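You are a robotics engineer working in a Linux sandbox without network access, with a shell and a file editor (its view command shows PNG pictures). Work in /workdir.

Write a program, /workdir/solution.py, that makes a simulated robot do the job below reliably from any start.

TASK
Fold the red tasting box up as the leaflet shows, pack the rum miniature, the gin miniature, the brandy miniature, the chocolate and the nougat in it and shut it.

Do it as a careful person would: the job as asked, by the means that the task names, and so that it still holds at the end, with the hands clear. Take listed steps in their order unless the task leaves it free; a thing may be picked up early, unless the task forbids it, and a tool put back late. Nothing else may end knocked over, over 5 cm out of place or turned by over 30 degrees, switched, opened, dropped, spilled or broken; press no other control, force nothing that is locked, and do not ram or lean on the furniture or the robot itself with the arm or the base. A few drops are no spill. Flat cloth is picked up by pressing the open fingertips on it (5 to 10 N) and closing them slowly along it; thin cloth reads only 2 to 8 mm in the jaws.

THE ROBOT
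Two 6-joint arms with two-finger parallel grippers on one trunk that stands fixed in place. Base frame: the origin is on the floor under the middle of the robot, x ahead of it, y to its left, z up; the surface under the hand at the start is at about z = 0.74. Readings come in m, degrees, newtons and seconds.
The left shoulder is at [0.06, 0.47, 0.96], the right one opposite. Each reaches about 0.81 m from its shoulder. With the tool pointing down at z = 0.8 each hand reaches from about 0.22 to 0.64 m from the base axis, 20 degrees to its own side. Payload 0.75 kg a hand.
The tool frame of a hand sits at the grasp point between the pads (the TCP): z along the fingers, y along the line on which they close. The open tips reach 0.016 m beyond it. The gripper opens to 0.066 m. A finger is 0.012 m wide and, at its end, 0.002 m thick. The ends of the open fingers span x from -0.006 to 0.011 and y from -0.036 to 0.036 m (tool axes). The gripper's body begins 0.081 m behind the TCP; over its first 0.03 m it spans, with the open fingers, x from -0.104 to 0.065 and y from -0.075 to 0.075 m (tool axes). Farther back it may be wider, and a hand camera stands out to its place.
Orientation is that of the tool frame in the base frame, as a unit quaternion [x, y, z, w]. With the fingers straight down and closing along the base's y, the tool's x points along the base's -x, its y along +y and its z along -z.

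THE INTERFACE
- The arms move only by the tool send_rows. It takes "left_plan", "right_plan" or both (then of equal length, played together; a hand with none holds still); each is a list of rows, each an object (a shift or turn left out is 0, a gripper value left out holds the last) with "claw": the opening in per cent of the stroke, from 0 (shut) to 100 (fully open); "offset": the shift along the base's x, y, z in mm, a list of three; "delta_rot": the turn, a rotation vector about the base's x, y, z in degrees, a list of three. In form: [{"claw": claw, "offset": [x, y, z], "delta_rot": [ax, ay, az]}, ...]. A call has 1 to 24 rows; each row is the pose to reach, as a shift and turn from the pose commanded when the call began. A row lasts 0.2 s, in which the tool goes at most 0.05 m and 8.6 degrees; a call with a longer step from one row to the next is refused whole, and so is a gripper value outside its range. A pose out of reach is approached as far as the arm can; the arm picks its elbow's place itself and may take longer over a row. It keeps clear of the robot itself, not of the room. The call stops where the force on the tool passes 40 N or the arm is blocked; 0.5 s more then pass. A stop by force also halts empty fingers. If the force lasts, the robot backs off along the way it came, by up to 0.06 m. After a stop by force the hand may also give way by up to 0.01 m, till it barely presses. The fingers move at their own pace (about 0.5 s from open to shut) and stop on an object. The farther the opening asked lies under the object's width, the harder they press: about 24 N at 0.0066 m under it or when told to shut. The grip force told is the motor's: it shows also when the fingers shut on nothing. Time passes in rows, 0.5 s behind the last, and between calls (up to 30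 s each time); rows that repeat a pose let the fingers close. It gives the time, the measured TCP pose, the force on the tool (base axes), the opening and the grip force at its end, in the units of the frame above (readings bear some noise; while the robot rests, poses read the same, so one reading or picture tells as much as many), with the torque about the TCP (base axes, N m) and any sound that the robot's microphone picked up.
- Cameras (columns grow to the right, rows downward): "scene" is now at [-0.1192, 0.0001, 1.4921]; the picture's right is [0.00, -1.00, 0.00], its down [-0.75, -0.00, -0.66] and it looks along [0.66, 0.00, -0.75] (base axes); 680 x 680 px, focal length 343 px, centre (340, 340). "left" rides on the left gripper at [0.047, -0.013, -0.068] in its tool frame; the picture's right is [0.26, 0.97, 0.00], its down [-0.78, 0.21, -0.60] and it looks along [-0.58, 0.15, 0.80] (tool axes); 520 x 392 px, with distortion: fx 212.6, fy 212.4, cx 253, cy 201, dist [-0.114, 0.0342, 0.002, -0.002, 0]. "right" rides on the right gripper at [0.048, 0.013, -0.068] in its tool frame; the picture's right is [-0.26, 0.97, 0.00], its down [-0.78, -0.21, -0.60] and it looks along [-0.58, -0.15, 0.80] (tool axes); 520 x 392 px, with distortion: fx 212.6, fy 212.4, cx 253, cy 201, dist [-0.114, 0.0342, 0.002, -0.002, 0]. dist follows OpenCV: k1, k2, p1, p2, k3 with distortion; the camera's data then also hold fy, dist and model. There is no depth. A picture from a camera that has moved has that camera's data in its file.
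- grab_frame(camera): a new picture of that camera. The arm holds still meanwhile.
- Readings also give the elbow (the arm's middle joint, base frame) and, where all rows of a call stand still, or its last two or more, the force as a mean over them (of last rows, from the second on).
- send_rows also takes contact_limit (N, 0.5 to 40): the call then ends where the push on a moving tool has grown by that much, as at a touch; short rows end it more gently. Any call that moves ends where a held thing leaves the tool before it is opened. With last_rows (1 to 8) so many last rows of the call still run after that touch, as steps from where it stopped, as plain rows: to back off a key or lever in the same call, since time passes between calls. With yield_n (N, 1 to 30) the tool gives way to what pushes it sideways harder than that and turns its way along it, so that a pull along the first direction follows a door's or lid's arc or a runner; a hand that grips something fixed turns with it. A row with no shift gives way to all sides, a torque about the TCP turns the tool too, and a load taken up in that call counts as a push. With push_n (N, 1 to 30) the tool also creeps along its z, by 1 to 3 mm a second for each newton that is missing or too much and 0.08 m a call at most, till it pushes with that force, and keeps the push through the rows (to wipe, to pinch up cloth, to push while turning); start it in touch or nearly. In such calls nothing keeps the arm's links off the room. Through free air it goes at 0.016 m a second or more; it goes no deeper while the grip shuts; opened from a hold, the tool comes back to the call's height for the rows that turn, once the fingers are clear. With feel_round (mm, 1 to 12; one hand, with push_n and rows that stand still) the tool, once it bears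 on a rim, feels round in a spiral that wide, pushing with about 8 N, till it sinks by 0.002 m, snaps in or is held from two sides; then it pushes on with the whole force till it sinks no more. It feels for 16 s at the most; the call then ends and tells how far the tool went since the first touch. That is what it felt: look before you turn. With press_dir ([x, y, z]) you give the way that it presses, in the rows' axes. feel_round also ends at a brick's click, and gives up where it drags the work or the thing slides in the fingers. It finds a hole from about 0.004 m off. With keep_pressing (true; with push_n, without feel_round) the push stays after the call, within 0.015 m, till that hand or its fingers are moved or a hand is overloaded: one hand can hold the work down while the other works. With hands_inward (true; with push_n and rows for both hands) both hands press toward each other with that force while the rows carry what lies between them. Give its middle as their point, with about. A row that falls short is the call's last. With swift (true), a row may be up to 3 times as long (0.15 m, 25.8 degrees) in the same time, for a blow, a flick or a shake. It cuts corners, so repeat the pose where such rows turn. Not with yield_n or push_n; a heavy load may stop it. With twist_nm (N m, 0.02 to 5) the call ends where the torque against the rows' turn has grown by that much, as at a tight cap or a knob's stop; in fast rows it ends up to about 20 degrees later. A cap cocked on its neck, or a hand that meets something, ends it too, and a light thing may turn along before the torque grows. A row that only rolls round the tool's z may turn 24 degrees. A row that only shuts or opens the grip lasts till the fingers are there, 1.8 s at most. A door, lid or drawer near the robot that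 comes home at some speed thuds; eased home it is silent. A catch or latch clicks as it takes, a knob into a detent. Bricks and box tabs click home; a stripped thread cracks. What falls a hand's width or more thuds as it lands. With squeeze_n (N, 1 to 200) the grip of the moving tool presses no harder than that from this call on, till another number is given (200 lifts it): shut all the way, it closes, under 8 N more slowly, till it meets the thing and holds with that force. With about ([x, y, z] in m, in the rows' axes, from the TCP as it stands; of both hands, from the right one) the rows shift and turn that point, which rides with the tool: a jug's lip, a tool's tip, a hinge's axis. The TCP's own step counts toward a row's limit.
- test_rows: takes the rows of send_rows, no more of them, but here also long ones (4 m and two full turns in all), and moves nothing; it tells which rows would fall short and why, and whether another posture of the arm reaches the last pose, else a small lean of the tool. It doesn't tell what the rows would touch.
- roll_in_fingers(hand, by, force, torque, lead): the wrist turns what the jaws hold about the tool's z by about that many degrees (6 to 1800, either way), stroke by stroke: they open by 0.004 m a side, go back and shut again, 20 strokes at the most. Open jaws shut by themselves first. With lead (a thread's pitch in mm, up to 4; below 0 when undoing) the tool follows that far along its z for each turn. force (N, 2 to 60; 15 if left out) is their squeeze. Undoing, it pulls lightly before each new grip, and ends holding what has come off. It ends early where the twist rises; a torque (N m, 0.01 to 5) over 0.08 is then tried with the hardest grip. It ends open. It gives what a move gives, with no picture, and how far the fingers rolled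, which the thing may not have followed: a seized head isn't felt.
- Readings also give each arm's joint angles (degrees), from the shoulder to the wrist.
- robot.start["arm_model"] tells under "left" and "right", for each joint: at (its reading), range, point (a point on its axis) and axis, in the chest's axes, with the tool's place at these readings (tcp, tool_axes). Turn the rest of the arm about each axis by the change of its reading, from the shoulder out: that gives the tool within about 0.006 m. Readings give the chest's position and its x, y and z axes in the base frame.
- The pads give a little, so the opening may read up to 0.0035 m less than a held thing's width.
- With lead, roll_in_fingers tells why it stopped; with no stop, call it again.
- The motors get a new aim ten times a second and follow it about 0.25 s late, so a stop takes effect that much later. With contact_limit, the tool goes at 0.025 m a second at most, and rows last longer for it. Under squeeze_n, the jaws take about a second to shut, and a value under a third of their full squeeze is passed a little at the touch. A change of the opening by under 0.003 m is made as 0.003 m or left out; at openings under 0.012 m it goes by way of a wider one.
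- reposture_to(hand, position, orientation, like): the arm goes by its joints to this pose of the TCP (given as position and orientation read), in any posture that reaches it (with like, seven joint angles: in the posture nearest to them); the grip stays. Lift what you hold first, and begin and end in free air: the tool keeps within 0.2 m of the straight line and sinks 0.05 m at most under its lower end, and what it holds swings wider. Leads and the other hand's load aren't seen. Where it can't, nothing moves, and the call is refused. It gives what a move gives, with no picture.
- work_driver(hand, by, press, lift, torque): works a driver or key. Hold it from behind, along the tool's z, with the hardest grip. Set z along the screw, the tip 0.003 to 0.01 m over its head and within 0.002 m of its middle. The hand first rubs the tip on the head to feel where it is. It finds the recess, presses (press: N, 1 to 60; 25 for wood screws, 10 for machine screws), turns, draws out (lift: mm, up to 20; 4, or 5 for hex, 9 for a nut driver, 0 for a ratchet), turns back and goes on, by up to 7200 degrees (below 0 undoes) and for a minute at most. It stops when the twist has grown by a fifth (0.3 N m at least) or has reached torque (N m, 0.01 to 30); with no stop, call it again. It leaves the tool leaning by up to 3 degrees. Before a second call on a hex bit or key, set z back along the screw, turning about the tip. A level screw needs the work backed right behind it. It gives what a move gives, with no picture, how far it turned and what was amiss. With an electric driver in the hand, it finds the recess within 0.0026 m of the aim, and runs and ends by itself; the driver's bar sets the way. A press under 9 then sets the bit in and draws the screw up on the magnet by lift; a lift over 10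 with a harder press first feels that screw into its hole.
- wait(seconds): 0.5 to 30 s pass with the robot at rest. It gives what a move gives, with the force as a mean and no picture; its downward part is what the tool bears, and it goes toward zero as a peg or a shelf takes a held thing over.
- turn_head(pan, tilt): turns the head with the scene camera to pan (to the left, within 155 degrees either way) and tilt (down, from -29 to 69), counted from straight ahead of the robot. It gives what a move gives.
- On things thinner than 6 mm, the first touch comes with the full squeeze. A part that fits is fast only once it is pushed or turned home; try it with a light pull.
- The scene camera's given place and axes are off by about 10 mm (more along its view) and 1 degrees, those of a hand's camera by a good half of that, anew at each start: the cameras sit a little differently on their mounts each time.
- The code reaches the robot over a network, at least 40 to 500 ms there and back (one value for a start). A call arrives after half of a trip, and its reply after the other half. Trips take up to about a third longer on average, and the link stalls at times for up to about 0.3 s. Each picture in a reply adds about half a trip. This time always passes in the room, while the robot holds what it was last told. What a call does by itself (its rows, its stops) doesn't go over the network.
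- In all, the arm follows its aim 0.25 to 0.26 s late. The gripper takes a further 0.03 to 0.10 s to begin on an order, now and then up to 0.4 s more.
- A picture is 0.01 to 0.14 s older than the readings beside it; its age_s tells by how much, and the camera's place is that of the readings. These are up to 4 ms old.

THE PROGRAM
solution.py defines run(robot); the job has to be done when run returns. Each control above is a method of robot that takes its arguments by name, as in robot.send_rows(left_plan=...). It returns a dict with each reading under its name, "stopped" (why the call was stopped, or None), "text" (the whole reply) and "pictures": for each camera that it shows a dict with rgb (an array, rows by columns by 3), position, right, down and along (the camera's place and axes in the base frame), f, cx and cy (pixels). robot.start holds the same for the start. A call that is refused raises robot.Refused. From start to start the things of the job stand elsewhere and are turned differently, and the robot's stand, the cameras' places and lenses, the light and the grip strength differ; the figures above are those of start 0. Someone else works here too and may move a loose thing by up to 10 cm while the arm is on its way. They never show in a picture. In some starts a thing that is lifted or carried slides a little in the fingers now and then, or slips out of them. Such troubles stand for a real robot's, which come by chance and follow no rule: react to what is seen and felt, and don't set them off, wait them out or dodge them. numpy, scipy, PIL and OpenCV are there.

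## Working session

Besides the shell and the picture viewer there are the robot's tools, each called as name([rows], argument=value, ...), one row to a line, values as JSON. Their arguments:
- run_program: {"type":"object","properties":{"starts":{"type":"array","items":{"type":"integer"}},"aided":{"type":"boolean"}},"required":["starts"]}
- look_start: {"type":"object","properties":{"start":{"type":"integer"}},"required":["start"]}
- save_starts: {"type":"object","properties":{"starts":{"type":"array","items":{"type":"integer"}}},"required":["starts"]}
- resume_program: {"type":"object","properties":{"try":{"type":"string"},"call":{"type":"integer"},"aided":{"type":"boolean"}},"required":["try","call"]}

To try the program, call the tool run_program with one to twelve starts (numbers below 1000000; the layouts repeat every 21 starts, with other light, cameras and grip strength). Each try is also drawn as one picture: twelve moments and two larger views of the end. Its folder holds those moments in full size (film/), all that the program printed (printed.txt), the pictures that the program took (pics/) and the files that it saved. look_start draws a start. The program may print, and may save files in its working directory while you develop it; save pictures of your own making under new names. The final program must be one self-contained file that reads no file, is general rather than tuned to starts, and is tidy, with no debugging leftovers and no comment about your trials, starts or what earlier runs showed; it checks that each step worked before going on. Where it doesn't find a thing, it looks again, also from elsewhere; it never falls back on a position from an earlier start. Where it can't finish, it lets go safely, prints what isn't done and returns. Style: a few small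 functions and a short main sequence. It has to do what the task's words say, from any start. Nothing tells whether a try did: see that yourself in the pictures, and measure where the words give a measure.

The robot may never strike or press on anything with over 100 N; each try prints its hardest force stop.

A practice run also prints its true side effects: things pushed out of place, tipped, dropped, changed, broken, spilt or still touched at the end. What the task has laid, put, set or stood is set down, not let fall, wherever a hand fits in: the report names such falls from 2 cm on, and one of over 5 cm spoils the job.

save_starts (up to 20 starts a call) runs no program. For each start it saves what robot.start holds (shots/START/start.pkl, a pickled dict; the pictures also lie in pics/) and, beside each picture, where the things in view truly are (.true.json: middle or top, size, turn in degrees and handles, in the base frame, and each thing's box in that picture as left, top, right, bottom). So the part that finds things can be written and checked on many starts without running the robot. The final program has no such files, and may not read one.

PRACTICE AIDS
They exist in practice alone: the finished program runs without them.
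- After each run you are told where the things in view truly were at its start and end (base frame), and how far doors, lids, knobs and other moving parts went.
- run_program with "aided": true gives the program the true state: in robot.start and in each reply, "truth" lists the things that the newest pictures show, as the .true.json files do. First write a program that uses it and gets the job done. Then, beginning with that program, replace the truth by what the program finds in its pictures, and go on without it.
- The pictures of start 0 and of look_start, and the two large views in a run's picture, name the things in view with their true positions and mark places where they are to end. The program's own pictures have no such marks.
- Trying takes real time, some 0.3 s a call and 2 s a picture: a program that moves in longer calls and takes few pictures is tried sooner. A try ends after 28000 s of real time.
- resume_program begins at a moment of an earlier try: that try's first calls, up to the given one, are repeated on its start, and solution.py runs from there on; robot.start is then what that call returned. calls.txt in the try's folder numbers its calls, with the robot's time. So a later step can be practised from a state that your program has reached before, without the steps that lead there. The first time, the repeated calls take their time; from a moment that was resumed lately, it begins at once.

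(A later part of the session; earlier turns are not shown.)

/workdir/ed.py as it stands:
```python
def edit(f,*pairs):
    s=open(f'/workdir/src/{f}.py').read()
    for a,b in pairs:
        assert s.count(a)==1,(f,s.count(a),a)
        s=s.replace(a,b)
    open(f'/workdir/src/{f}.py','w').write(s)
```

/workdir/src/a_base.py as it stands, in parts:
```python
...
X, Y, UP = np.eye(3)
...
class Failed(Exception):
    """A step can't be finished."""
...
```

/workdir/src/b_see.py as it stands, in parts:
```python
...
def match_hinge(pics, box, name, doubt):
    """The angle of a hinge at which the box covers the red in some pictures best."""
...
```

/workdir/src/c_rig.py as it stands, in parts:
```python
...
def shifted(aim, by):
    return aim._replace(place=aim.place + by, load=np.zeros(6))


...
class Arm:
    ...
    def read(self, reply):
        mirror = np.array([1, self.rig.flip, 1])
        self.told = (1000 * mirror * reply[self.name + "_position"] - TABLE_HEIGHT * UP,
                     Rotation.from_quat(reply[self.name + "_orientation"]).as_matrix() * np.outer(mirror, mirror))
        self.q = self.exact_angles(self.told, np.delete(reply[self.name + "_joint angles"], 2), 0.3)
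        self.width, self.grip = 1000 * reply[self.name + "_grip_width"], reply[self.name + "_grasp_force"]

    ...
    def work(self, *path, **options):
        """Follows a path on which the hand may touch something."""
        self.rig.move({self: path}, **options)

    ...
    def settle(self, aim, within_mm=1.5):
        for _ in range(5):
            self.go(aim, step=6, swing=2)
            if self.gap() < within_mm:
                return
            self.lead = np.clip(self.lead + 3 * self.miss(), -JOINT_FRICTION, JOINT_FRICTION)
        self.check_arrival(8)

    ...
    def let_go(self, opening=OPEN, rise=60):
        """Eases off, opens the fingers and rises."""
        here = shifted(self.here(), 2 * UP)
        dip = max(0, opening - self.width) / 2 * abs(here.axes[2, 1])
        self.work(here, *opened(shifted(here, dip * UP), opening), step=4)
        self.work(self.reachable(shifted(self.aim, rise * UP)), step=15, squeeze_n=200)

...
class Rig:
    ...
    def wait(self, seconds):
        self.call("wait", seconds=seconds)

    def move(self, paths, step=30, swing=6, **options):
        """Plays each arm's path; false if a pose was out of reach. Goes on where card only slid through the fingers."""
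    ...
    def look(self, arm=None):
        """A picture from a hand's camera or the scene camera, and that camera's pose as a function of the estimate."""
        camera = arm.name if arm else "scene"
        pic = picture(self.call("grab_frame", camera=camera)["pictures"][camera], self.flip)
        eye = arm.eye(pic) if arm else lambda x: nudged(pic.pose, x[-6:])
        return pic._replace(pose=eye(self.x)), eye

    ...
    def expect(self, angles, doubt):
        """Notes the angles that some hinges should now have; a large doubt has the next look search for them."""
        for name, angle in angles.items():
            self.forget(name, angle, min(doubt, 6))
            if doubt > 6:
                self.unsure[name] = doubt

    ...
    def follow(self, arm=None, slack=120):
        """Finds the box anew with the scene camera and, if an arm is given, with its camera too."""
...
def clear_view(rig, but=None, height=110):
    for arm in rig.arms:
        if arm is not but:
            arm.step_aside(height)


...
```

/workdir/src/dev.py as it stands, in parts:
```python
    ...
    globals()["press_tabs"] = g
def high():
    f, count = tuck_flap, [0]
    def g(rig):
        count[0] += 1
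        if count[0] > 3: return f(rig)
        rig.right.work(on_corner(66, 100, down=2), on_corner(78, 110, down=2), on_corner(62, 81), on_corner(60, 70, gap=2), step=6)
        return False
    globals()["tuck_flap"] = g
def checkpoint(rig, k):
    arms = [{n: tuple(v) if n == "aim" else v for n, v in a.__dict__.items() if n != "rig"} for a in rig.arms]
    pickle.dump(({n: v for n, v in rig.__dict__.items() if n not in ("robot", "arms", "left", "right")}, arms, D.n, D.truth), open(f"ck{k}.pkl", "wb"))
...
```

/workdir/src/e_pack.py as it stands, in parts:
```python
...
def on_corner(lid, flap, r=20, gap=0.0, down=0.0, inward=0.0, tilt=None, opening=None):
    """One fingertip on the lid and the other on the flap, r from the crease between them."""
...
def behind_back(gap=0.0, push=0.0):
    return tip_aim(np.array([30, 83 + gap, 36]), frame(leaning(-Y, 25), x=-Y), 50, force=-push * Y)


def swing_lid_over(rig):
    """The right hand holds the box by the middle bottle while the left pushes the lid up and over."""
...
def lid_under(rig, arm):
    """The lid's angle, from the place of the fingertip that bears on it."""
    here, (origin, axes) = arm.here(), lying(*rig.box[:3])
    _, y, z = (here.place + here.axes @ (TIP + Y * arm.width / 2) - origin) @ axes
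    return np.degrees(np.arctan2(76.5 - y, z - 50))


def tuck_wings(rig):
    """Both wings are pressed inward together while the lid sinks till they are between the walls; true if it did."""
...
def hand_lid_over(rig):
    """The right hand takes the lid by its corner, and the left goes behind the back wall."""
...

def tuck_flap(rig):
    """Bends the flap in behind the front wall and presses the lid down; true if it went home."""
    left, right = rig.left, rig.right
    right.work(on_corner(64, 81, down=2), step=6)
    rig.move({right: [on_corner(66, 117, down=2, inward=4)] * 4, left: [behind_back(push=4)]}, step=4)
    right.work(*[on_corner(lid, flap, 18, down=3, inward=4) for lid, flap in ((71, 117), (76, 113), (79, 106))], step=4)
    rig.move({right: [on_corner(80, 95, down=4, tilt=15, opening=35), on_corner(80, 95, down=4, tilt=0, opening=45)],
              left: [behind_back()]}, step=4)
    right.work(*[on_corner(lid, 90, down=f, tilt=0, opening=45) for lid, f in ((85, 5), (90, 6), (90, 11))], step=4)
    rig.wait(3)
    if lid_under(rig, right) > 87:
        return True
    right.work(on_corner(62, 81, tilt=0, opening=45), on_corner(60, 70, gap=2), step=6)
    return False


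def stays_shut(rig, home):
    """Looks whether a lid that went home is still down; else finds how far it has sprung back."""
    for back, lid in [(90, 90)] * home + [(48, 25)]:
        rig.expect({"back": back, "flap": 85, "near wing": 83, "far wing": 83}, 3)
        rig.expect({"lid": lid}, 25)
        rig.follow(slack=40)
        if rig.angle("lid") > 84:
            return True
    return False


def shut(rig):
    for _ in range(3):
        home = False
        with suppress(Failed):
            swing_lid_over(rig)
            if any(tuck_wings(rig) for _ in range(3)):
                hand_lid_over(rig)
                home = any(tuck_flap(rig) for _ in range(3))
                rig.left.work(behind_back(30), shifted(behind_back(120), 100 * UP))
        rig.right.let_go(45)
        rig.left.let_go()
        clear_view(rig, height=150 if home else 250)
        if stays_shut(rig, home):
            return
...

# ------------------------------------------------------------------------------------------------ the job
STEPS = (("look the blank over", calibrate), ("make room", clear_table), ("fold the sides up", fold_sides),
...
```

```bash
cd /workdir && ./t5 087_start2 768 900 | cut -c1-200 | sed 's/fr89 ri90 in89//; s/fr88\/89 ri9[0-9]\/90 in93[/0-9]*//'
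```

```text
775 swing_lid_over L[-85 256 97] e[1 2 -1] F[-3 1 2] w66.0 g0 | fr90 ri90 in89 ba41 fl81 ns89 nw80 fs89 | 390 15 1 
777 swing_lid_over L[-82 18 149] e[-1 3 1] F[-2 6 1] w66.0 g0 | fr90 ri90 in89 ba90 li25 fl81 ns89 nw80 fs89 | 390 15 1 
778 swing_lid_over L[-81 16 148] e[-1 0 0] F[-2 5 1] w66.0 g0 | fr90 ri90 in89 ba90 li25 fl81 ns89 nw80 fs89 | 390 15 1 
779 swing_lid_over R[0 -141 82] e[0 -2 -6] F[3 2 -2] |  ba90 li26 fl81 ns89 nw80 | 390 15 1 
780 tuck_wings L[-80 5 137] e[0 0 1] F[-2 6 1] w66.0 g0 |  ba90 li33 fl81 ns89 nw80 | 390 15 1 
781 FIT s 256/305 0.95 box [393. 11.1 0.4] err [3. -3.9 -0.6]  ba90/90 li33/33 fl88/81 ns90/89 nfe89 nw88/80 fs89/89 ffe88 fw82
785 tuck_wings<attempt L[-78 5 140] e[-5 -3 2] F[0 -4 -2] w48.1 g1 R[103 -7 121] e[4 -5 -2] F[10 5 -2] |  ba90 li34 fl81 ns89 nw97 fs89 | 390 13 1 
786 tuck_wings<attempt L[-74 -6 130] e[-2 -2 2] F[-3 5 4] w48.3 g2 R[103 -18 110] e[4 -6 -2] F[8 2 -2] |  ba90 li40 fl81 ns89 nw105 fs89 | 390 13 1 
787 tuck_wings<attempt L[-74 -16 117] e[-1 -2 1] F[-4 6 4] w48.3 g1 R[105 -27 96] e[5 -7 -4] F[3 -2 2] |  ba90 li48 fl81 ns89 nw105 fs89 | 389 13 2 
788 tuck_wings<attempt L[-74 -24 104] e[-1 -2 1] F[-5 6 4] w48.3 g2 R[105 -34 81] e[5 -8 -4] F[4 -2 0] |  ba90 li56 fl81 ns89 nw105 fs89 | 389 14 2 
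789 tuck_wings<attempt L[-80 -24 97] e[1 1 -2] F[1 1 2] w66.0 g0 R[124 -87 133] e[2 0 -4] F[7 3 -2] |  ba90 li57 fl81 ns89 nw87 fs89 | 389 14 3 
790 FIT s 227/309 0.96 box [392. 10.9 2.] err [3. -3.1 -1.]  ba90/90 li57/57 fl88/81 ns90/89 nfe89 nw90/87 fs89/89 ffe88 fw87
793 hand_lid_over R[29 -43 113] e[-1 1 -1] F[5 6 0] w34.7 g0 |  ba90 li58 fl81 ns89 nw87 fs89 | 389 14 3 
794 hand_lid_over L[-79 106 146] e[-1 -2 1] F[1 -4 -1] w66.0 g0 |  ba90 li58 fl81 ns89 nw87 fs89 | 389 14 3 
797 hand_lid_over L[34 102 39] e[3 -1 3] F[0 0 1] w51.7 g0 |  ba90 li58 fl81 ns89 nw87 fs89 | 389 14 3 
798 FIT s 306/389 0.98 box [391.2 10.3 1.8] err [2.2 -3.7 -1.2]  ba89/90 li58/58 fl88/81 ns90/89 nfe89 nw90/87 fs89/89 ffe88 fw87
801 hand_lid_over L[30 85 35] e[0 2 -1] F[-3 4 0] w51.7 g0 |  ba90 li58 fl81 ns89 nw87 fs89 | 389 14 3 
802 g R[31 -46 111] e[1 0 -1] F[-4 -4 0] w38.2 g0 |  ba90 li60 fl81 ns89 nw87 fs89 | 389 14 3 
803 g R[30 -47 112] e[0 0 -1] F[-6 -5 0] w39.3 g0 |  ba90 li59 fl81 ns89 nw87 fs89 | 389 14 2 
804 g R[30 -47 112] e[0 0 0] F[-6 -6 0] w38.6 g0 |  ba89 li60 fl81 ns89 nw87 fs89 | 389 13 2 
805 attempt L[29 203 138] e[-1 0 2] F[4 -3 -2] w51.7 g0 |  ba89 li60 fl81 ns89 nw87 fs89 | 389 13 2 
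812 FIT s 277/317 0.69 box [391.8 9.6 2.1] err [2.8 -3.4 0.1]  ba49/48 li28/41 fl85/81 ns90 nfe89 nw83/81 fs89 ffe88 fw83/82
817 swing_lid_over L[-87 240 120] e[-2 0 -1] F[0 0 2] w65.8 g0 | fr90 ri90 in89 ba48 li41 ns89 fs89 | 389 13 2 
819 swing_lid_over L[-83 12 149] e[-2 -4 2] F[-2 5 1] w65.8 g0 | fr90 ri90 in89 ba70 li54 fl81 ns89 nw81 fs89 | 389 13 2 
820 swing_lid_over R[-2 -140 90] e[0 -1 0] F[3 3 -3] |  ba70 li54 fl81 ns89 nw81 | 389 13 2 
821 tuck_wings L[-82 3 139] e[-1 -1 3] F[-3 7 2] w66.0 g0 |  ba70 li54 fl81 ns89 nw81 | 385 4 7 
822 FIT s 231/264 0.88 box [387.3 0.7 7.7] err [2.3 -2.3 0.7]  ba88/70 li31/54 fl85/81 ns90/89 nfe89 nw88/81 fs89/89 ffe88 fw83
826 tuck_wings<attempt L[-76 5 139] e[-3 -3 1] F[-3 6 0] w48.3 g1 R[103 -8 120] e[4 -6 -4] F[11 2 -2] |  ba73 li52 fl81 ns90 nw94 fs89 | 389 -7 9 
827 tuck_wings<attempt L[-75 -6 130] e[-2 -3 2] F[-3 6 2] w48.3 g1 R[102 -16 110] e[3 -5 -2] F[5 1 0] |  ba73 li58 fl80 ns90 nw99 fs89 | 388 -7 10 
828 tuck_wings<attempt L[-75 -19 126] e[-2 -5 9] F[-5 10 9] w48.3 g1 R[104 -23 103] e[4 -4 3] F[4 0 4] |  ba75 li59 fl86 ns90 nw99 fs89 | 388 -14 13 
829 tuck_wings<attempt L[-73 -29 118] e[-1 -6 15] F[-4 9 12] w48.3 g2 R[105 -32 87] e[5 -6 2] F[4 -1 3] |  ba78 li60 fl93 ns91 nw102 fs90 | 388 -16 14 
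830 tuck_wings<attempt L[-76 -29 104] e[4 -4 5] F[1 3 1] w66.0 g0 R[124 -87 135] e[2 0 -2] F[7 3 -2] |  ba81 li60 fl81 ns91 nw93 fs91 | 388 -16 14 
831 FIT s 207/256 0.96 box [391.3 -16. 16.1] err [3.3 -0. 2.1]  ba87/81 li56/61 fl86/81 ns90/91 nfe89 nw90/89 fs89/91 ffe88 fw87
832 tuck_wings L[-83 1 137] e[-3 -3 1] F[0 -1 -2] w66.0 g0 |  ba74 li56 fl81 ns91 nw88 fs91 | 388 -16 14 
833 FIT s 145/195 0.94 box [390.4 -17.8 15.1] err [2.4 -1.8 1.1]  ba90/74 li34/56 fl86/81 ns90/91 nfe89 nw88/88 fs89/91 ffe88 fw87
837 tuck_wings<attempt L[-79 5 140] e[-7 -3 2] F[-2 -7 0] w48.3 g1 R[99 -5 121] e[0 -2 -3] F[12 3 -2] | fr89 ri90 ba72 li57 fl81 ns91 nw90 fs91 | 388 -16 14 
838 tuck_wings<attempt L[-76 -6 137] e[-3 -3 9] F[-3 11 8] w49.0 g2 R[101 -12 114] e[2 -1 2] F[1 0 3] | fr89 ri90 ba73 li59 fl84 ns91 nw95 fs91 | 390 -21 15 
839 tuck_wings<attempt L[-76 -20 132] e[-3 -6 16] F[-3 9 12] w49.2 g4 R[101 -21 102] e[2 -2 3] F[4 2 3] | fr89 ri90 ba74 li59 fl93 ns92 nw96 fs91 | 392 -29 18 
840 tuck_wings<attempt L[-74 -29 127] e[-2 -6 24] F[-4 9 17] w49.5 g4 R[102 -29 86] e[3 -3 1] F[3 -1 2] | fr89 ri90 ba76 li60 fl100 ns92 nw96 fs91 | 394 -33 19 
841 tuck_wings<attempt L[-77 -30 112] e[4 -5 13] F[1 4 7] w66.0 g0 R[124 -88 135] e[2 -1 -2] F[9 1 -2] | fr89 ri90 ba79 li60 fl81 ns92 nw95 fs92 | 394 -33 19 
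842 FIT s 123/143 0.91 box [397.1 -30. 21.8] err [3.1 3. 2.8]  ba88/79 li54/60 fl86/81 ns90/92 nfe89 nw90/94 fs89/92 ffe88 fw87
843 tuck_wings L[-83 4 136] e[-3 -1 0] F[0 -1 -2] w66.0 g0 | fr89 ri90 ba75 li56 fl81 ns92 nw90 fs92 | 394 -33 19 
844 FIT s 134/183 0.92 box [396.2 -34.9 20.4] err [2.2 -1.9 1.4]  ba89/73 li33/55 fl86/81 ns90/92 nfe89 nw88/90 fs89/92 ffe88 fw87
847 tuck_wings<attempt L[-79 6 139] e[-6 -2 1] F[-2 -9 0] w48.1 g0 R[100 -4 120] e[1 -2 -4] F[14 2 -2] |  ba72 li57 fl81 ns92 nw93 fs92 | 393 -34 19 
848 tuck_wings<attempt L[-78 -4 134] e[-5 0 6] F[-2 10 4] w48.5 g3 R[100 -12 115] e[1 0 3] F[2 0 4] |  ba74 li59 fl81 ns92 nw95 fs92 | 394 -35 19 
849 tuck_wings<attempt L[-78 -18 129] e[-5 -4 13] F[-3 8 9] w48.8 g4 R[100 -21 101] e[1 -2 2] F[2 -1 3] |  ba76 li59 fl90 ns92 nw95 fs92 | 396 -43 23 
850 tuck_wings<attempt L[-78 -28 124] e[-5 -5 21] F[-3 11 13] w49.0 g4 R[101 -27 88] e[2 -2 3] F[1 0 3] |  ba78 li60 fl93 ns92 nw95 fs92 | 397 -47 24 
851 tuck_wings<attempt L[-79 -29 109] e[1 -4 9] F[1 7 5] w66.0 g1 R[120 -86 135] e[-2 1 -1] F[11 0 -2] | fr89 ri90 in90 ba80 li61 fl81 ns92 nw93 fs92 | 397 -47 24 
852 FIT s 120/143 0.94 box [397.9 -43.1 21.8] err [0.9 3.9 -2.2]  ba87/81 li54/61 fl86/81 ns90/92 nfe89 nw90/91 fs89/92 ffe88 fw87
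855 hand_lid_over R[29 -44 112] e[-1 0 -2] F[0 2 3] w34.5 g0 | fr89 ri90 ba83 li66 fl81 ns92 nw90 fs92 | 397 -47 24 
856 hand_lid_over L[-31 104 153] e[1 0 2] F[-1 -6 0] w66.0 g0 | fr89 ri90 ba83 li66 fl81 ns92 nw90 fs92 | 397 -47 24 
859 hand_lid_over L[29 104 36] e[-1 1 0] F[-2 3 2] w49.0 g0 | fr89 ri90 ba84 li67 fl81 ns92 nw90 fs92 | 397 -47 24 
860 FIT s 174/265 0.92 box [398.9 -49. 24.5] err [1.9 -2. 0.5]  ba87/84 li55/67 fl86/81 ns90/92 nfe89 nw90/90 fs89/92 ffe88 fw87
862 hand_lid_over L[32 85 34] e[2 2 -2] F[-1 7 2] w49.0 g0 | fr89 ri90 in90 ba85 li66 fl81 ns92 nw90 fs92 | 397 -47 24 
863 tuck_flap<g R[28 -49 97] e[-2 1 -3] F[8 4 -1] w34.7 g1 | fr89 ri90 in90 ba88 li67 fl81 ns92 nw90 fs92 | 397 -47 24 
864 tuck_flap<g L[30 83 35] e[0 0 -1] F[-1 8 0] w49.0 g0 R[30 -48 92] e[0 -2 -1] F[0 -3 3] w25.8 g1 | fr89 ri90 in90 ba89 li70 fl111 ns92 nw90 fs92 | 398 -48 25 
865 tuck_flap<g R[29 -53 62] e[-1 1 -5] F[0 -3 3] w26.5 g1 | fr89 ri90 in90 ba90 li81 fl114 ns92 nw89 fs92 | 398 -48 25 
866 tuck_flap<g L[31 81 36] e[1 -2 0] F[1 1 2] w49.0 g0 R[27 -66 67] e[-3 0 -4] F[-6 -1 2] w45.3 g1 | fr89 ri90 in90 ba90 li82 fl96 ns92 nw89 fs92 | 398 -48 24 
867 tuck_flap<g R[28 -66 62] e[-2 3 11] F[-11 -4 29] w44.6 g0 | fr89 ri90 in90 ba89 li86 fl93 ns92 nw89 fs92 | 398 -48 24 
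868 wait<tuck_flap<g R[28 -65 62] e[-2 3 11] F[-10 -2 28] w44.9 g0 | fr89 ri90 in90 ba88 li86 fl92 ns92 nw89 fs92 | 398 -48 24 
869 tuck_flap<g R[27 -44 110] e[-3 3 -2] F[6 2 -1] w38.0 g0 | fr89 ri90 in90 ba88 li86 fl92 ns92 nw89 fs92 | 398 -48 24 
870 tuck_flap<g R[28 -49 98] e[-2 0 -3] F[6 2 -1] w34.0 g0 | fr89 ri90 in90 ba88 li86 fl92 ns92 nw89 fs92 | 398 -48 24 
871 tuck_flap<g L[30 81 35] e[0 -2 -1] F[0 1 0] w49.0 g0 R[25 -36 90] e[-4 9 -3] F[-1 0 1] w23.9 g0 | fr89 ri90 in90 ba88 li86 fl92 ns92 nw89 fs92 | 399 -50 24 
872 tuck_flap<g R[25 -41 72] e[-5 13 6] F[-8 -1 13] w26.0 g0 | fr89 ri90 in90 ba88 li86 fl92 ns92 nw89 fs92 | 399 -50 24 
873 tuck_flap<g L[29 81 35] e[-1 -2 -1] F[1 0 1] w49.0 g0 R[28 -68 64] e[-2 -2 -8] F[-6 -2 1] w45.5 g0 | fr89 ri90 in90 ba90 li84 fl95 ns91 nw88 fs92 | 424 -69 13 
874 tuck_flap<g R[30 -66 63] e[0 3 13] F[-3 0 31] w45.8 g1 | fr89 ri90 in90 ba87 li88 fl90 ns91 nw88 fs91 | 424 -69 13 
875 wait<tuck_flap<g R[30 -66 63] e[0 3 13] F[-3 1 31] w45.5 g1 | fr89 ri90 in90 ba87 li88 fl90 ns91 nw88 fs91 | 424 -69 13 
876 tuck_flap<g R[28 -44 109] e[-2 3 -3] F[8 3 -1] w38.6 g0 | fr89 ri90 in90 ba87 li88 fl90 ns91 nw88 fs91 | 424 -69 13 
877 tuck_flap<g R[28 -51 94] e[-2 -2 -6] F[8 3 -1] w35.7 g0 | fr89 ri90 in90 ba87 li88 fl90 ns91 nw88 fs91 | 424 -69 13 
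878 tuck_flap<g L[29 78 36] e[-1 -5 0] F[0 2 0] w49.0 g0 R[26 -37 90] e[-4 8 -4] F[-1 1 2] w24.8 g0 | fr89 ri90 in90 ba87 li88 fl90 ns91 nw88 fs91 | 424 -69 13 
879 tuck_flap<g R[25 -42 70] e[-5 12 4] F[-5 -2 11] w27.1 g0 | fr89 ri90 in90 ba87 li88 fl90 ns91 nw88 fs91 | 424 -69 13 
880 tuck_flap<g L[29 80 36] e[-1 -3 -1] F[0 -1 1] w49.0 g0 R[26 -68 66] e[-4 -1 -5] F[-7 -2 0] w44.9 g0 | fr89 ri90 in90 ba90 li84 fl95 ns91 nw88 fs91 | 434 -83 11 
881 tuck_flap<g R[27 -65 62] e[-3 3 11] F[-7 0 29] w45.1 g1 | fr89 ri90 in90 ba87 li88 fl90 ns91 nw88 fs91 | 434 -83 11 
882 wait<tuck_flap<g R[27 -65 62] e[-3 3 11] F[-7 -1 29] w45.1 g1 | fr89 ri90 in90 ba87 li88 fl90 ns91 nw88 fs91 | 434 -82 11 
883 tuck_flap<g R[27 -44 109] e[-3 3 -3] F[4 2 -2] w38.0 g0 | fr89 ri90 in90 ba87 li88 fl90 ns91 nw88 fs91 | 434 -82 11 
884 attempt L[31 201 136] e[1 -2 0] F[0 -4 -1] w49.0 g0 | fr89 ri90 in90 ba87 li88 fl90 ns91 nw88 fs91 | 434 -82 11 
891 FIT s 43/145 0.35 box [435.8 -86.4 30.4] err [1.8 -4.4 19.4]  ba48 li25/88 fl85/90 ns90/91 nfe89 nw83/88 fs89 ffe88 fw83
```

View /workdir/runs/087_start2/film.png

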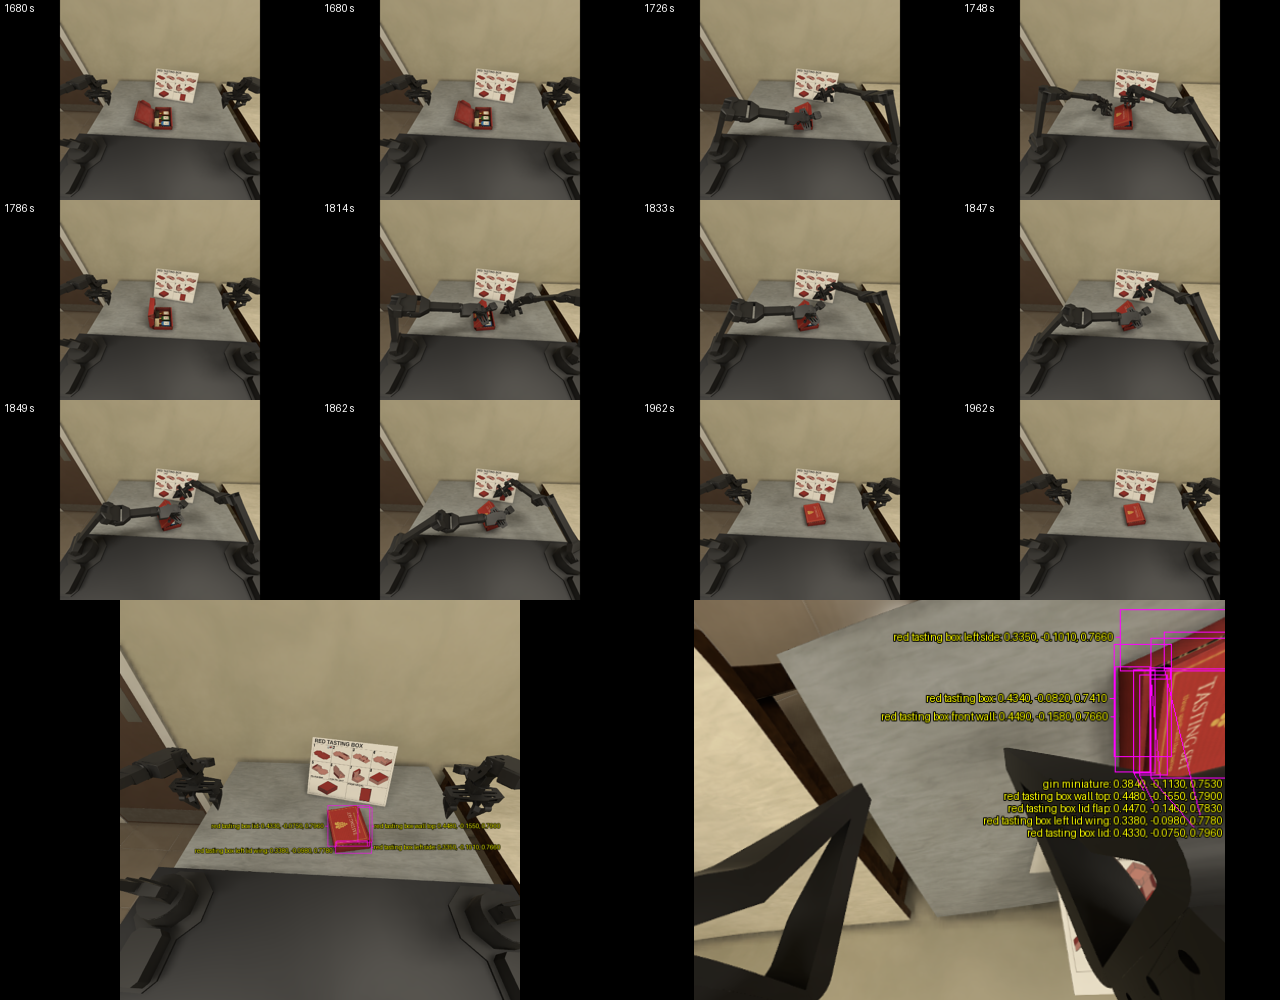

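```bash
cd /workdir && python3 - <<'E'
import re
s=open('src/e_pack.py').read()
a=s.index('def tuck_flap(rig):'); b=s.index('# ------------------------------------------------------------------------------------------------ the job')
s=s[:a]+'''def tuck_flap(rig):
    """Bends the flap in behind the front wall and presses on the lid."""
    left, right = rig.left, rig.right
    right.work(on_corner(64, 81, down=2), step=6)
    rig.move({right: [on_corner(66, 117, down=2, inward=4)] * 4, left: [behind_back(push=4)]}, step=4)
    right.work(*[on_corner(lid, flap, 18, down=3, inward=4) for lid, flap in ((71, 117), (76, 113), (79, 106))], step=4)
    rig.move({right: [on_corner(80, 95, down=4, tilt=15, opening=35), on_corner(80, 95, down=4, tilt=0, opening=45)],
              left: [behind_back()]}, step=4)
    right.work(*[on_corner(lid, 90, down=f, tilt=0, opening=45) for lid, f in ((85, 5), (90, 6), (90, 11))], step=4)
    rig.wait(3)


def press_lid_home(rig):
    """Tucks the flap in, anew while it lands on the front wall; gives the angle that the lid went to."""
    for _ in range(5):
        with suppress(Halted):
            tuck_flap(rig)
        angle = lid_under(rig, rig.right)
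        if angle > 80:
            break
        rig.right.work(on_corner(62, 81, tilt=0, opening=45), on_corner(58, 70, gap=2), step=6)
        rig.follow(slack=40)
        rig.right.settle(on_corner(58, 78, down=2), 2)
        rig.left.settle(behind_back(3), 2)
    rig.left.work(behind_back(30), shifted(behind_back(120), 100 * UP))
    return angle


def find_lid(rig, down):
    """Looks whether a lid that went down has stayed there, or how far it has sprung back."""
    for back, lid in [(90, 90)] * int(down) + [(48, 25)]:
        rig.expect({"back": back, "flap": 85, "near wing": 83, "far wing": 83}, 3)
        rig.expect({"lid": lid}, 25)
        rig.follow(slack=40)
        if rig.angle("lid") > 75:
            return


def shut(rig):
    for _ in range(3):
        if rig.angle("lid") > 75:
            break
        pressed = 0
        with suppress(Failed):
            swing_lid_over(rig)
            if any(tuck_wings(rig) for _ in range(3)):
                hand_lid_over(rig)
                pressed = press_lid_home(rig)
        rig.right.let_go(45)
        rig.left.let_go()
        clear_view(rig, height=150 if pressed > 80 else 250)
        find_lid(rig, pressed > 80)
        if pressed > 87 and rig.angle("back") + rig.angle("lid") > 172:
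            return
    raise Failed("the lid won't shut with its wings and flap inside")


'''+s[b:]
open('src/e_pack.py','w').write(s)
s=open('src/dev.py').read()
a=s.index('def high():'); b=s.index('def checkpoint(')
s=s[:a]+'''def high(by=20):
    f, count = tuck_flap, [0]
    def g(rig):
        count[0] += 1
        if count[0] == 1: rig.right.sent = (rig.right.sent[0] - [0, 0, by], rig.right.sent[1])
        return f(rig)
    globals()["tuck_flap"] = g
'''+s[b:]
open('src/dev.py','w').write(s)
E
grep -h "FIT" runs/08[2-5]*/trace.txt | grep -E " li(7|8|9)[0-9]" | grep -oE "ba[0-9/]+ li[0-9/]+" | sort | uniq -c | sort -rn | head -30
./mk 'D.resume=([85],8)' "D.faults=['high(18)']"
```

```text
      6 ba89/90 li90
      5 ba87/90 li92
      3 ba88/90 li91
      2 ba87/90 li91
      2 ba86/90 li93
      1 ba92/90 li87
      1 ba90/90 li89
      1 ba90/89 li89
      1 ba89/89 li89
      1 ba89/87 li89
      1 ba88/90 li92
      1 ba88/90 li90
      1 ba88/89 li90
```

resume_program(try="085_start2", call=769, aided=true)

```text
start 2: the program ran to its end; ended at 2033 s after 150 calls; force stops 0; side effects: none; picture: runs/088_start2/film.png
truly, at the start (base frame, m): red tasting box middle [0.405, -0.064, 0.741], turned 36.0 degrees; rum miniature middle [0.299, -0.328, 0.75], turned 13.0 degrees; red tasting box inside top [0.404, -0.063, 0.743], turned 36.0 degrees; gin miniature middle [0.529, -0.354, 0.75], turned 169.0 degrees; brandy miniature middle [0.421, -0.328, 0.75], turned -94.0 degrees; chocolate middle [0.315, 0.365, 0.749], turned -138.0 degrees; nougat middle [0.49, 0.219, 0.749], turned -141.0 degrees; red tasting box back wall middle [0.346, 0.017, 0.741], turned to -0.0 degrees (shut 90.0, open 0.0); red tasting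 box lid middle [0.29, 0.095, 0.741], turned to -0.0 degrees (shut 90.0, open 0.0); red tasting box right back ear middle [0.448, 0.09, 0.741], turned to 0.0 degrees (shut 90.0, open 0.0); red tasting box right lid wing middle [0.381, 0.165, 0.741], turned to 0.0 degrees (shut 90.0, open 0.0); red tasting box left back ear middle [0.245, -0.057, 0.741], turned to 0.0 degrees (shut 90.0, open 0.0); red tasting box left lid wing middle [0.195, 0.029, 0.741], turned to 0.0 degrees (shut 90.0, open 0.0); red tasting box lid flap middle [0.236, 0.168, 0.741], turned to 0.0 degrees (shut 90.0, open 0.0); red tasting box right side middle [0.507, 0.01, 0.741], turned to 0.0 degrees (shut 90.0, open 0.0); red tasting box left side middle [0.304, -0.138, 0.741], turned to 0.0 degrees (shut 90.0, open 0.0)
truly, at the end (base frame, m): red tasting box middle [0.41, -0.05, 0.741], turned 29.0 degrees; rum miniature middle [0.467, -0.043, 0.753], turned 29.0 degrees; red tasting box inside top [0.41, -0.048, 0.743], turned 29.0 degrees; gin miniature middle [0.368, -0.087, 0.753], turned 27.0 degrees; brandy miniature middle [0.417, -0.062, 0.753], turned 29.0 degrees; chocolate middle [0.429, 0.013, 0.752], turned -159.0 degrees; red tasting box wall top middle [0.446, -0.115, 0.79], turned to 89.5 degrees (shut 90.0, open 0.0); red tasting box left side middle [0.321, -0.099, 0.766], turned to 89.3 degrees (shut 90.0, open 0.0); red tasting box front wall middle [0.447, -0.117, 0.766], turned to 89.4 degrees (shut 90.0, open 0.0); red tasting box inner wall middle [0.444, -0.111, 0.766], turned to 89.6 degrees (shut 90.0, open 0.0); red tasting box left lid wing middle [0.288, -0.035, 0.848], turned to 78.0 degrees (shut 90.0, open 0.0); red tasting box lid middle [0.367, 0.029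, 0.849], turned to 51.6 degrees (shut 90.0, open 0.0); red tasting box lid flap middle [0.384, -0.002, 0.925], turned to 55.7 degrees (shut 90.0, open 0.0)
truly, parts that move: red tasting box back wall turns from 90 (shut) to 0 (open) degrees: -0 at the start, -0 to 90.5 on the way, 51.8 at the end; red tasting box lid turns from 90 (shut) to 0 (open) degrees: -0 at the start, -0 to 86.6 on the way, 51.6 at the end; red tasting box right back ear turns from 90 (shut) to 0 (open) degrees: 0 at the start, 0 to 85.4 on the way, 85.4 at the end; red tasting box right lid wing turns from 90 (shut) to 0 (open) degrees: 0 at the start, 0 to 82 on the way, 82 at the end; red tasting box left back ear turns from 90 (shut) to 0 (open) degrees: 0 at the start, 0 to 92.5 on the way, 87.8 at the end; red tasting box left lid wing turns from 90 (shut) to 0 (open) degrees: 0 at the start, 0 to 111.1 on the way, 78 at the end; red tasting box lid flap turns from 90 (shut) to 0 (open) degrees: 0 at the start, 0 to 102.5 on the way, 55.7 at the end; red tasting box right side turns from 90 (shut) to 0 (open) degrees: 0 at the start, 0 to 91.6 on the way, 89.3 at the end
high(18)
FAILED shut the box 919 the lid won't shut with its wings and flap inside
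8@769 fr89 ri90 in90 li52 fl56 ns89 nw78 real 301s (moves 288 pics 10)
```

```bash
cd /workdir && ./t5 088_start2 788 850 | cut -c1-200 | sed 's/fr89 ri90 in89//; s/fr88\/89 ri9[0-9]\/90 in93[/0-9]*//'
```

```text
788 tuck_wings<attempt L[-74 -24 104] e[-1 -2 1] F[-5 7 3] w48.3 g1 R[106 -33 83] e[7 -7 -2] F[4 -2 0] |  ba90 li56 fl80 ns89 nw104 fs89 | 389 14 3 
789 tuck_wings<attempt L[-81 -24 97] e[0 1 -3] F[0 4 2] w66.0 g0 R[125 -85 135] e[3 2 -1] F[7 3 -1] |  ba90 li57 fl80 ns89 nw87 fs89 | 389 15 3 
790 FIT s 225/303 0.98 box [392.3 10.8 2.3] err [3.3 -4.2 -0.7]  ba89/90 li58/57 fl88/80 ns90/89 nfe89 nw90/87 fs89/89 ffe88 fw87
793 hand_lid_over R[29 -42 113] e[-1 2 0] F[6 6 1] w34.7 g0 |  ba90 li58 fl80 ns89 nw87 fs89 | 389 15 3 
794 hand_lid_over L[-79 106 146] e[-1 -2 1] F[2 -4 0] w66.0 g0 |  ba90 li58 fl80 ns89 nw87 fs89 | 389 15 3 
797 hand_lid_over L[33 102 38] e[3 -1 2] F[-1 1 2] w51.7 g0 |  ba90 li58 fl80 ns89 nw87 fs89 | 389 15 3 
798 FIT s 306/366 0.98 box [392.3 10.2 2.1] err [3.3 -4.8 -0.9]  ba89/90 li58/58 fl88/80 ns90/89 nfe89 nw90/87 fs89/89 ffe88 fw87
801 hand_lid_over L[31 85 35] e[1 2 -1] F[-3 4 2] w51.7 g0 |  ba90 li57 fl80 ns89 nw87 fs89 | 389 15 3 
802 tuck_flap<g R[28 -47 115] e[-2 3 15] F[5 7 0] w35.0 g0 |  ba90 li58 fl80 ns89 nw87 fs89 | 389 15 3 
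803 tuck_flap<g<press_lid_home L[31 84 36] e[1 0 0] F[-2 6 2] w51.7 g0 R[29 -43 111] e[-1 2 17] F[4 2 0] w24.4 g1 |  ba90 li58 fl102 ns89 nw87 fs89 | 390 14
804 tuck_flap<g R[29 -53 80] e[-1 1 14] F[1 -1 2] w26.7 g0 |  ba90 li73 fl102 ns89 nw87 fs89 | 390 13 3 
805 tuck_flap<g<press_lid_home L[31 83 36] e[1 0 0] F[-3 2 1] w51.7 g0 R[28 -66 84] e[-2 0 13] F[-4 -5 1] w45.5 g1 |  ba90 li74 fl81 ns89 nw87 fs89 | 390 13
806 tuck_flap<g R[28 -71 59] e[-2 -2 8] F[0 -1 9] w45.5 g0 |  ba90 li86 fl34 ns89 nw88 fs89 | 390 13 3 
807 wait<tuck_flap<g R[28 -71 58] e[-2 -3 7] F[0 0 8] w45.5 g0 |  ba90 li86 fl29 ns89 nw88 fs89 | 390 13 3 
808 press_lid_home L[30 201 138] e[0 -2 2] F[4 -2 -1] w51.7 g0 |  ba90 li87 fl27 ns89 nw88 fs89 | 390 13 3 
815 FIT s 196/297 0.70 box [392.3 38.9 -0.2] err [2.3 25.9 -3.2]  ba90/50 li88/50 fl85/55 ns90 nfe89 nw83/81 fs89 ffe88 fw83
816 FIT s 92/99 0.85 box [391.5 45. 1.5] err [1.5 32. -1.5]  ba48/50 li25/50 fl85/55 ns90 nfe89 nw83/81 fs89 ffe88 fw83
821 swing_lid_over L[-86 243 116] e[-1 0 -2] F[1 1 2] w65.8 g0 |  ba50 li50 ns89 nw81 fs89 | 390 13 3 
825 swing_lid_over L[-83 14 149] e[-3 -2 1] F[-1 4 -2] w65.8 g0 |  ba57 li54 fl55 ns89 nw81 fs89 | 390 13 3 
826 swing_lid_over R[-3 -141 87] e[-1 2 1] F[4 2 -2] |  ba57 li54 fl55 ns89 nw81 | 390 13 3 
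827 tuck_wings L[-84 2 136] e[-4 -3 0] F[-2 4 1] w65.8 g0 |  ba61 li57 fl55 ns89 nw81 | 390 13 3 
828 FIT s 158/239 0.91 box [392.8 14. 5.7] err [2.8 1. 2.7]  ba85/61 li30/57 fl85/55 ns90/89 nfe89 nw88/81 fs89/89 ffe88 fw83
835 tuck_wings<attempt L[-77 7 137] e[-5 -1 -2] F[-3 5 2] w48.1 g2 R[102 -7 124] e[3 -5 1] F[11 3 -3] |  ba65 li59 fl52 ns89 nw101 fs90 | 391 1 9 
836 tuck_wings<attempt L[-76 -6 133] e[-3 -2 5] F[-5 9 6] w48.3 g2 R[104 -16 116] e[5 -4 4] F[10 3 -1] |  ba66 li60 fl57 ns90 nw105 fs90 | 393 -6 12 
837 tuck_wings<attempt L[-73 -18 130] e[-1 -4 13] F[-6 10 13] w49.0 g4 R[106 -20 111] e[7 0 11] F[4 0 6] |  ba67 li59 fl59 ns90 nw106 fs91 | 397 -14 16 
838 tuck_wings<attempt L[-69 -30 126] e[3 -8 23] F[-4 8 17] w49.7 g7 R[98 -23 88] e[-1 2 2] F[0 1 2] |  ba68 li60 fl60 ns90 nw111 fs92 | 402 -24 17 
839 tuck_wings<attempt L[-72 -28 109] e[8 -3 10] F[0 3 8] w66.0 g2 R[120 -83 137] e[-2 4 0] F[8 3 -1] |  ba70 li59 fl56 ns90 nw98 fs90 | 406 -27 18 
840 FIT s 55/160 0.49 box [424.6 -23.4 18.9] err [18.6 3.6 0.9]  ba89/70 li55/58 fl85/56 ns90/90 nfe89 nw90/98 fs89/90 ffe88 fw87
841 tuck_wings L[-91 3 133] e[-10 -1 -3] F[-1 8 -1] w65.5 g1 |  ba71 li56 fl56 ns90 nw89 fs90 | 408 -32 20 
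842 FIT s 147/177 0.93 box [412. -35.8 20.2] err [4. -3.8 0.2]  ba89/71 li32/56 fl85/56 ns90/90 nfe89 nw88/89 fs89/90 ffe88 fw87
842 FAILED motor_angles<rows<go the right arm is too short
849 FIT s 234/246 0.87 box [411.5 -36.1 20.5] err [3.5 -4.1 0.5]  ba48/52 li26/52 fl85/56 ns90/90 nfe89 nw83/81 fs89 ffe88 fw83
ENDED the lid won't shut with its wings and flap inside
```

```bash
cd /workdir && python3 - <<'E'
import re,glob
for f in sorted(glob.glob('runs/08[235]_*/trace.txt')):
    L=[l for l in open(f) if l.split()[1:2] and 'tuck_flap' in l.split()[1]]
    print(f[5:-10],' '.join(re.search(r'R\[.*?\] (e\[.*?\])',l)[1]+('!' if '!!' in l else '')+' '+' '.join(re.findall(r'li\d+|fl\d+',l)) for l in L[1:4]))
E
```

```text
082_start12 e[0 -1 -1] li69 fl113 e[-1 1 -2] li80 fl106 e[-1 -1 -6] li83 fl95
082_start14 
082_start15 e[1 -2 -1] li67 fl110 e[0 0 -1] li79 fl101 e[-1 -1 -4] li82 fl96
082_start16 
082_start21 e[1 -1 -2] li70 fl113 e[-1 2 -1] li80 fl112 e[-2 0 -6] li83 fl95
082_start26 e[0 0 1] li66 fl107 e[-1 1 0] li80 fl100 e[-1 -1 -3] li83 fl95
082_start29 e[0 -1 -1] li68 fl113 e[0 1 -1] li80 fl108 e[-3 1 -5] li82 fl96
082_start31 e[1 -1 -1] li68 fl109 e[-1 0 -3] li82 fl105 e[-2 -1 -6] li83 fl95
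082_start32 
082_start7 
083_start14 e[1 -1 -2] li68 fl111 e[0 1 -3] li81 fl107 e[-3 -2 -6] li83 fl95
083_start16 
083_start17 e[1 -2 -2] li68 fl111 e[0 1 -4] li80 fl102 e[-2 -2 -6] li83 fl95
083_start18 e[2 -3 -2] li67 fl113 e[1 -1 -4] li80 fl109 e[-2 -2 -5] li82 fl96
083_start19 e[1 -2 -2] li69 fl109 e[-1 2 -2] li81 fl108 e[-2 0 -6] li83 fl95
083_start20 e[0 -1 -2] li68 fl108 e[-1 1 -3] li81 fl101 e[-1 0 -5] li83 fl96
083_start24 e[0 0 0] li67 fl114 e[-2 1 -4] li81 fl102 e[-2 -1 -6] li83 fl95
083_start25 e[0 -1 0] li68 fl113 e[-1 1 -1] li79 fl106 e[-2 0 -4] li82 fl96
083_start32 e[1 -1 -1] li68 fl110 e[0 2 0] li79 fl105 e[-1 -1 -4] li82 fl96
083_start7 
085_start0 e[0 0 0] li66 fl121 e[-1 1 -3] li80 fl112 e[-2 0 -6] li83 fl95
085_start10 e[0 0 -1] li66 fl112 e[0 1 -3] li80 fl109 e[-2 0 -6] li82 fl96
085_start11 e[1 -1 0] li68 fl111 e[0 1 -1] li80 fl101 e[-2 0 -4] li82 fl96
085_start13 e[2 -2 -1] li67 fl113 e[1 0 -4] li80 fl108 e[-1 -1 -6] li82 fl96
085_start2 e[1 -2 -2] li69 fl114 e[1 4 12]! li74 fl108 e[2 4 7] li75 fl115
085_start3 e[0 -2 -1] li67 fl111 e[-1 0 -3] li80 fl106 e[-1 -1 -4] li82 fl96
085_start30 e[0 0 1] li67 fl117 e[0 2 0] li79 fl112 e[-3 -1 -4] li82 fl96
085_start33 e[2 -3 -1] li67 fl114 e[0 0 -4] li80 fl107 e[-1 -1 -5] li82 fl96
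085_start5 e[0 -1 -1] li68 fl112 e[-2 0 -3] li81 fl107 e[-3 0 -5] li82 fl96
085_start7 e[1 -2 -1] li68 fl112 e[1 0 -2] li80 fl108 e[-2 -1 -5] li83 fl95
```

```bash
cd /workdir && python3 - <<'E'
from ed import edit
s=open('src/e_pack.py').read()
a=s.index('def find_lid(rig, down):'); b=s.index('# ------------------------------------------------------------------------------------------------ the job')
s=s[:a]+'''def find_lid(rig):
    """Looks whether the lid is down or how far it has sprung back."""
    pic, _ = rig.look()
    for back in (90, 48):
        rig.expect({"back": back, "lid": 50, "flap": 85, "near wing": 83, "far wing": 83}, 3)
        rig.expect({"lid": match_hinge([pic], rig.box, "lid", 100)}, 5)
        if rig.angle("lid") > 75:
            break
    rig.follow(slack=40)


def shut(rig):
    for _ in range(3):
        if rig.angle("lid") > 75:
            break
        pressed = 0
        with suppress(Failed):
            if rig.angle("lid") > 22:
                pull_lid_taut(rig, ON_BOTTLE, (-4, -8))
            swing_lid_over(rig)
            if any(tuck_wings(rig) for _ in range(3)):
                hand_lid_over(rig)
                pressed = press_lid_home(rig)
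        rig.right.let_go(45)
        rig.left.let_go()
        clear_view(rig, height=150 if pressed > 87 else 250)
        find_lid(rig)
        if pressed > 87 and rig.angle("back") + rig.angle("lid") > 172:
            return
    raise Failed("the lid won't shut with its wings and flap inside")


'''+s[b:]
open('src/e_pack.py','w').write(s)
edit('e_pack',
('''((71, 117), (76, 113), (79, 106))], step=4)
''','''((71, 117), (76, 113), (79, 106))], step=4)
    if lid_under(rig, right) < 76:
        return
'''))
E
sed -n '/^def on_wing/,$p' src/d_fold.py | head -5 >/dev/null; ./t5 085_start2 602 630 | cut -c1-200
```

```text
602 FIT s 359/380 0.99 box [451.9 7.9 0.] err [1.9 -4.1 0.] fr88 ri93 in92 fl89/81 ns90/89 nfe89/90 nw80/81 fs89 ffe89 fw82/82
602 FIT L 226/304 0.90 box [452. 7.9 -0.1] err [2. -4.1 -0.1] fr88 ri93 in92 fl89/81 ns90/89 nfe89/90 nw82/81 fs89 ffe89 fw82/82
605 FIT s 275/330 0.98 box [451.5 8.3 -0.1] err [1.5 -3.7 -0.1] fr88/89 ri93/90 in92/89 fl89/81 ns90/89 nfe89/90 nw82/81 fs89 ffe89 fw82/82
609 FIT s 276/333 0.98 box [386.9 14.9 0.5] err [1.9 -4.1 -0.5] fr88/89 ri93/90 in92/89 fl89/81 ns90/89 nfe89/90 nw82/81 fs89 ffe89 fw82
616 FIT s 230/250 0.83 box [390.4 19.2 0.8] err [2.4 -3.8 -0.2] fr88/89 ri93/90 in92/89 fl88 ns90/89 nfe89/90 nw82/81 fs89/89 ffe89/90 fw82
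616 FIT L 204/266 0.73 box [390.4 19.2 0.8] err [2.4 -3.8 -0.2] fr88/89 ri93/90 in92/89 fl88 ns90/89 nfe89/90 nw82/81 fs89/89 ffe89/90 fw82
619 raise_back<attempt L[-100 227 26] e[1 -2 0] F[-1 -1 -1] w2.1 g22 | fr89 ri90 in89 nfe90 nw81 fs89 ffe90 | 389 24 1 
620 raise_back<attempt L[-100 50 150] e[1 3 -3] F[-4 12 -8] w2.3 g18 | fr89 ri90 in89 ba90 fl81 nfe90 nw82 fs89 ffe90 | 389 26 1 
621 wait<raise_back<attempt L[-100 49 150] e[1 3 -3] F[-3 11 -7] w2.1 g17 R[21 7 5] e[4 2 2] F[-3 -6 20] w39.8 g0 | fr89 ri90 in89 ba90 fl81 nfe90 nw82 fs89 ffe90 | 390 2
622 raise_back<attempt L[-101 153 136] e[1 -3 2] F[5 -7 -4] w2.3 g17 | fr89 ri90 in89 ba49 fl81 nfe90 nw79 fs89 ffe90 | 390 26 1 
623 raise_back<attempt L[-107 142 184] e[0 0 2] F[0 -1 -2] w25.3 g0 | fr89 ri90 in89 ba42 ns89 nfe90 nw80 fs89 ffe90 | 390 26 1 
628 FIT s 467/503 0.98 box [391.9 22.1 0.4] err [1.9 -3.9 -0.6] fr88 ri93/90 in92 ba42/42 li1/0 fl88/81 ns90 nfe89/90 nw82/80 fs89 ffe89 fw82/82
629 SURVEY rum [503.5 -427. 90.] err [-0.5 -4.] gin [352. -448. 270.] err [-1. -5.] bran [422.5 -425.5 90.] err [-1.5 -2.5] choc [320.5 425.5 265.] err [3.5 -3.5] noug [3
ENDED the box is out of sight
```

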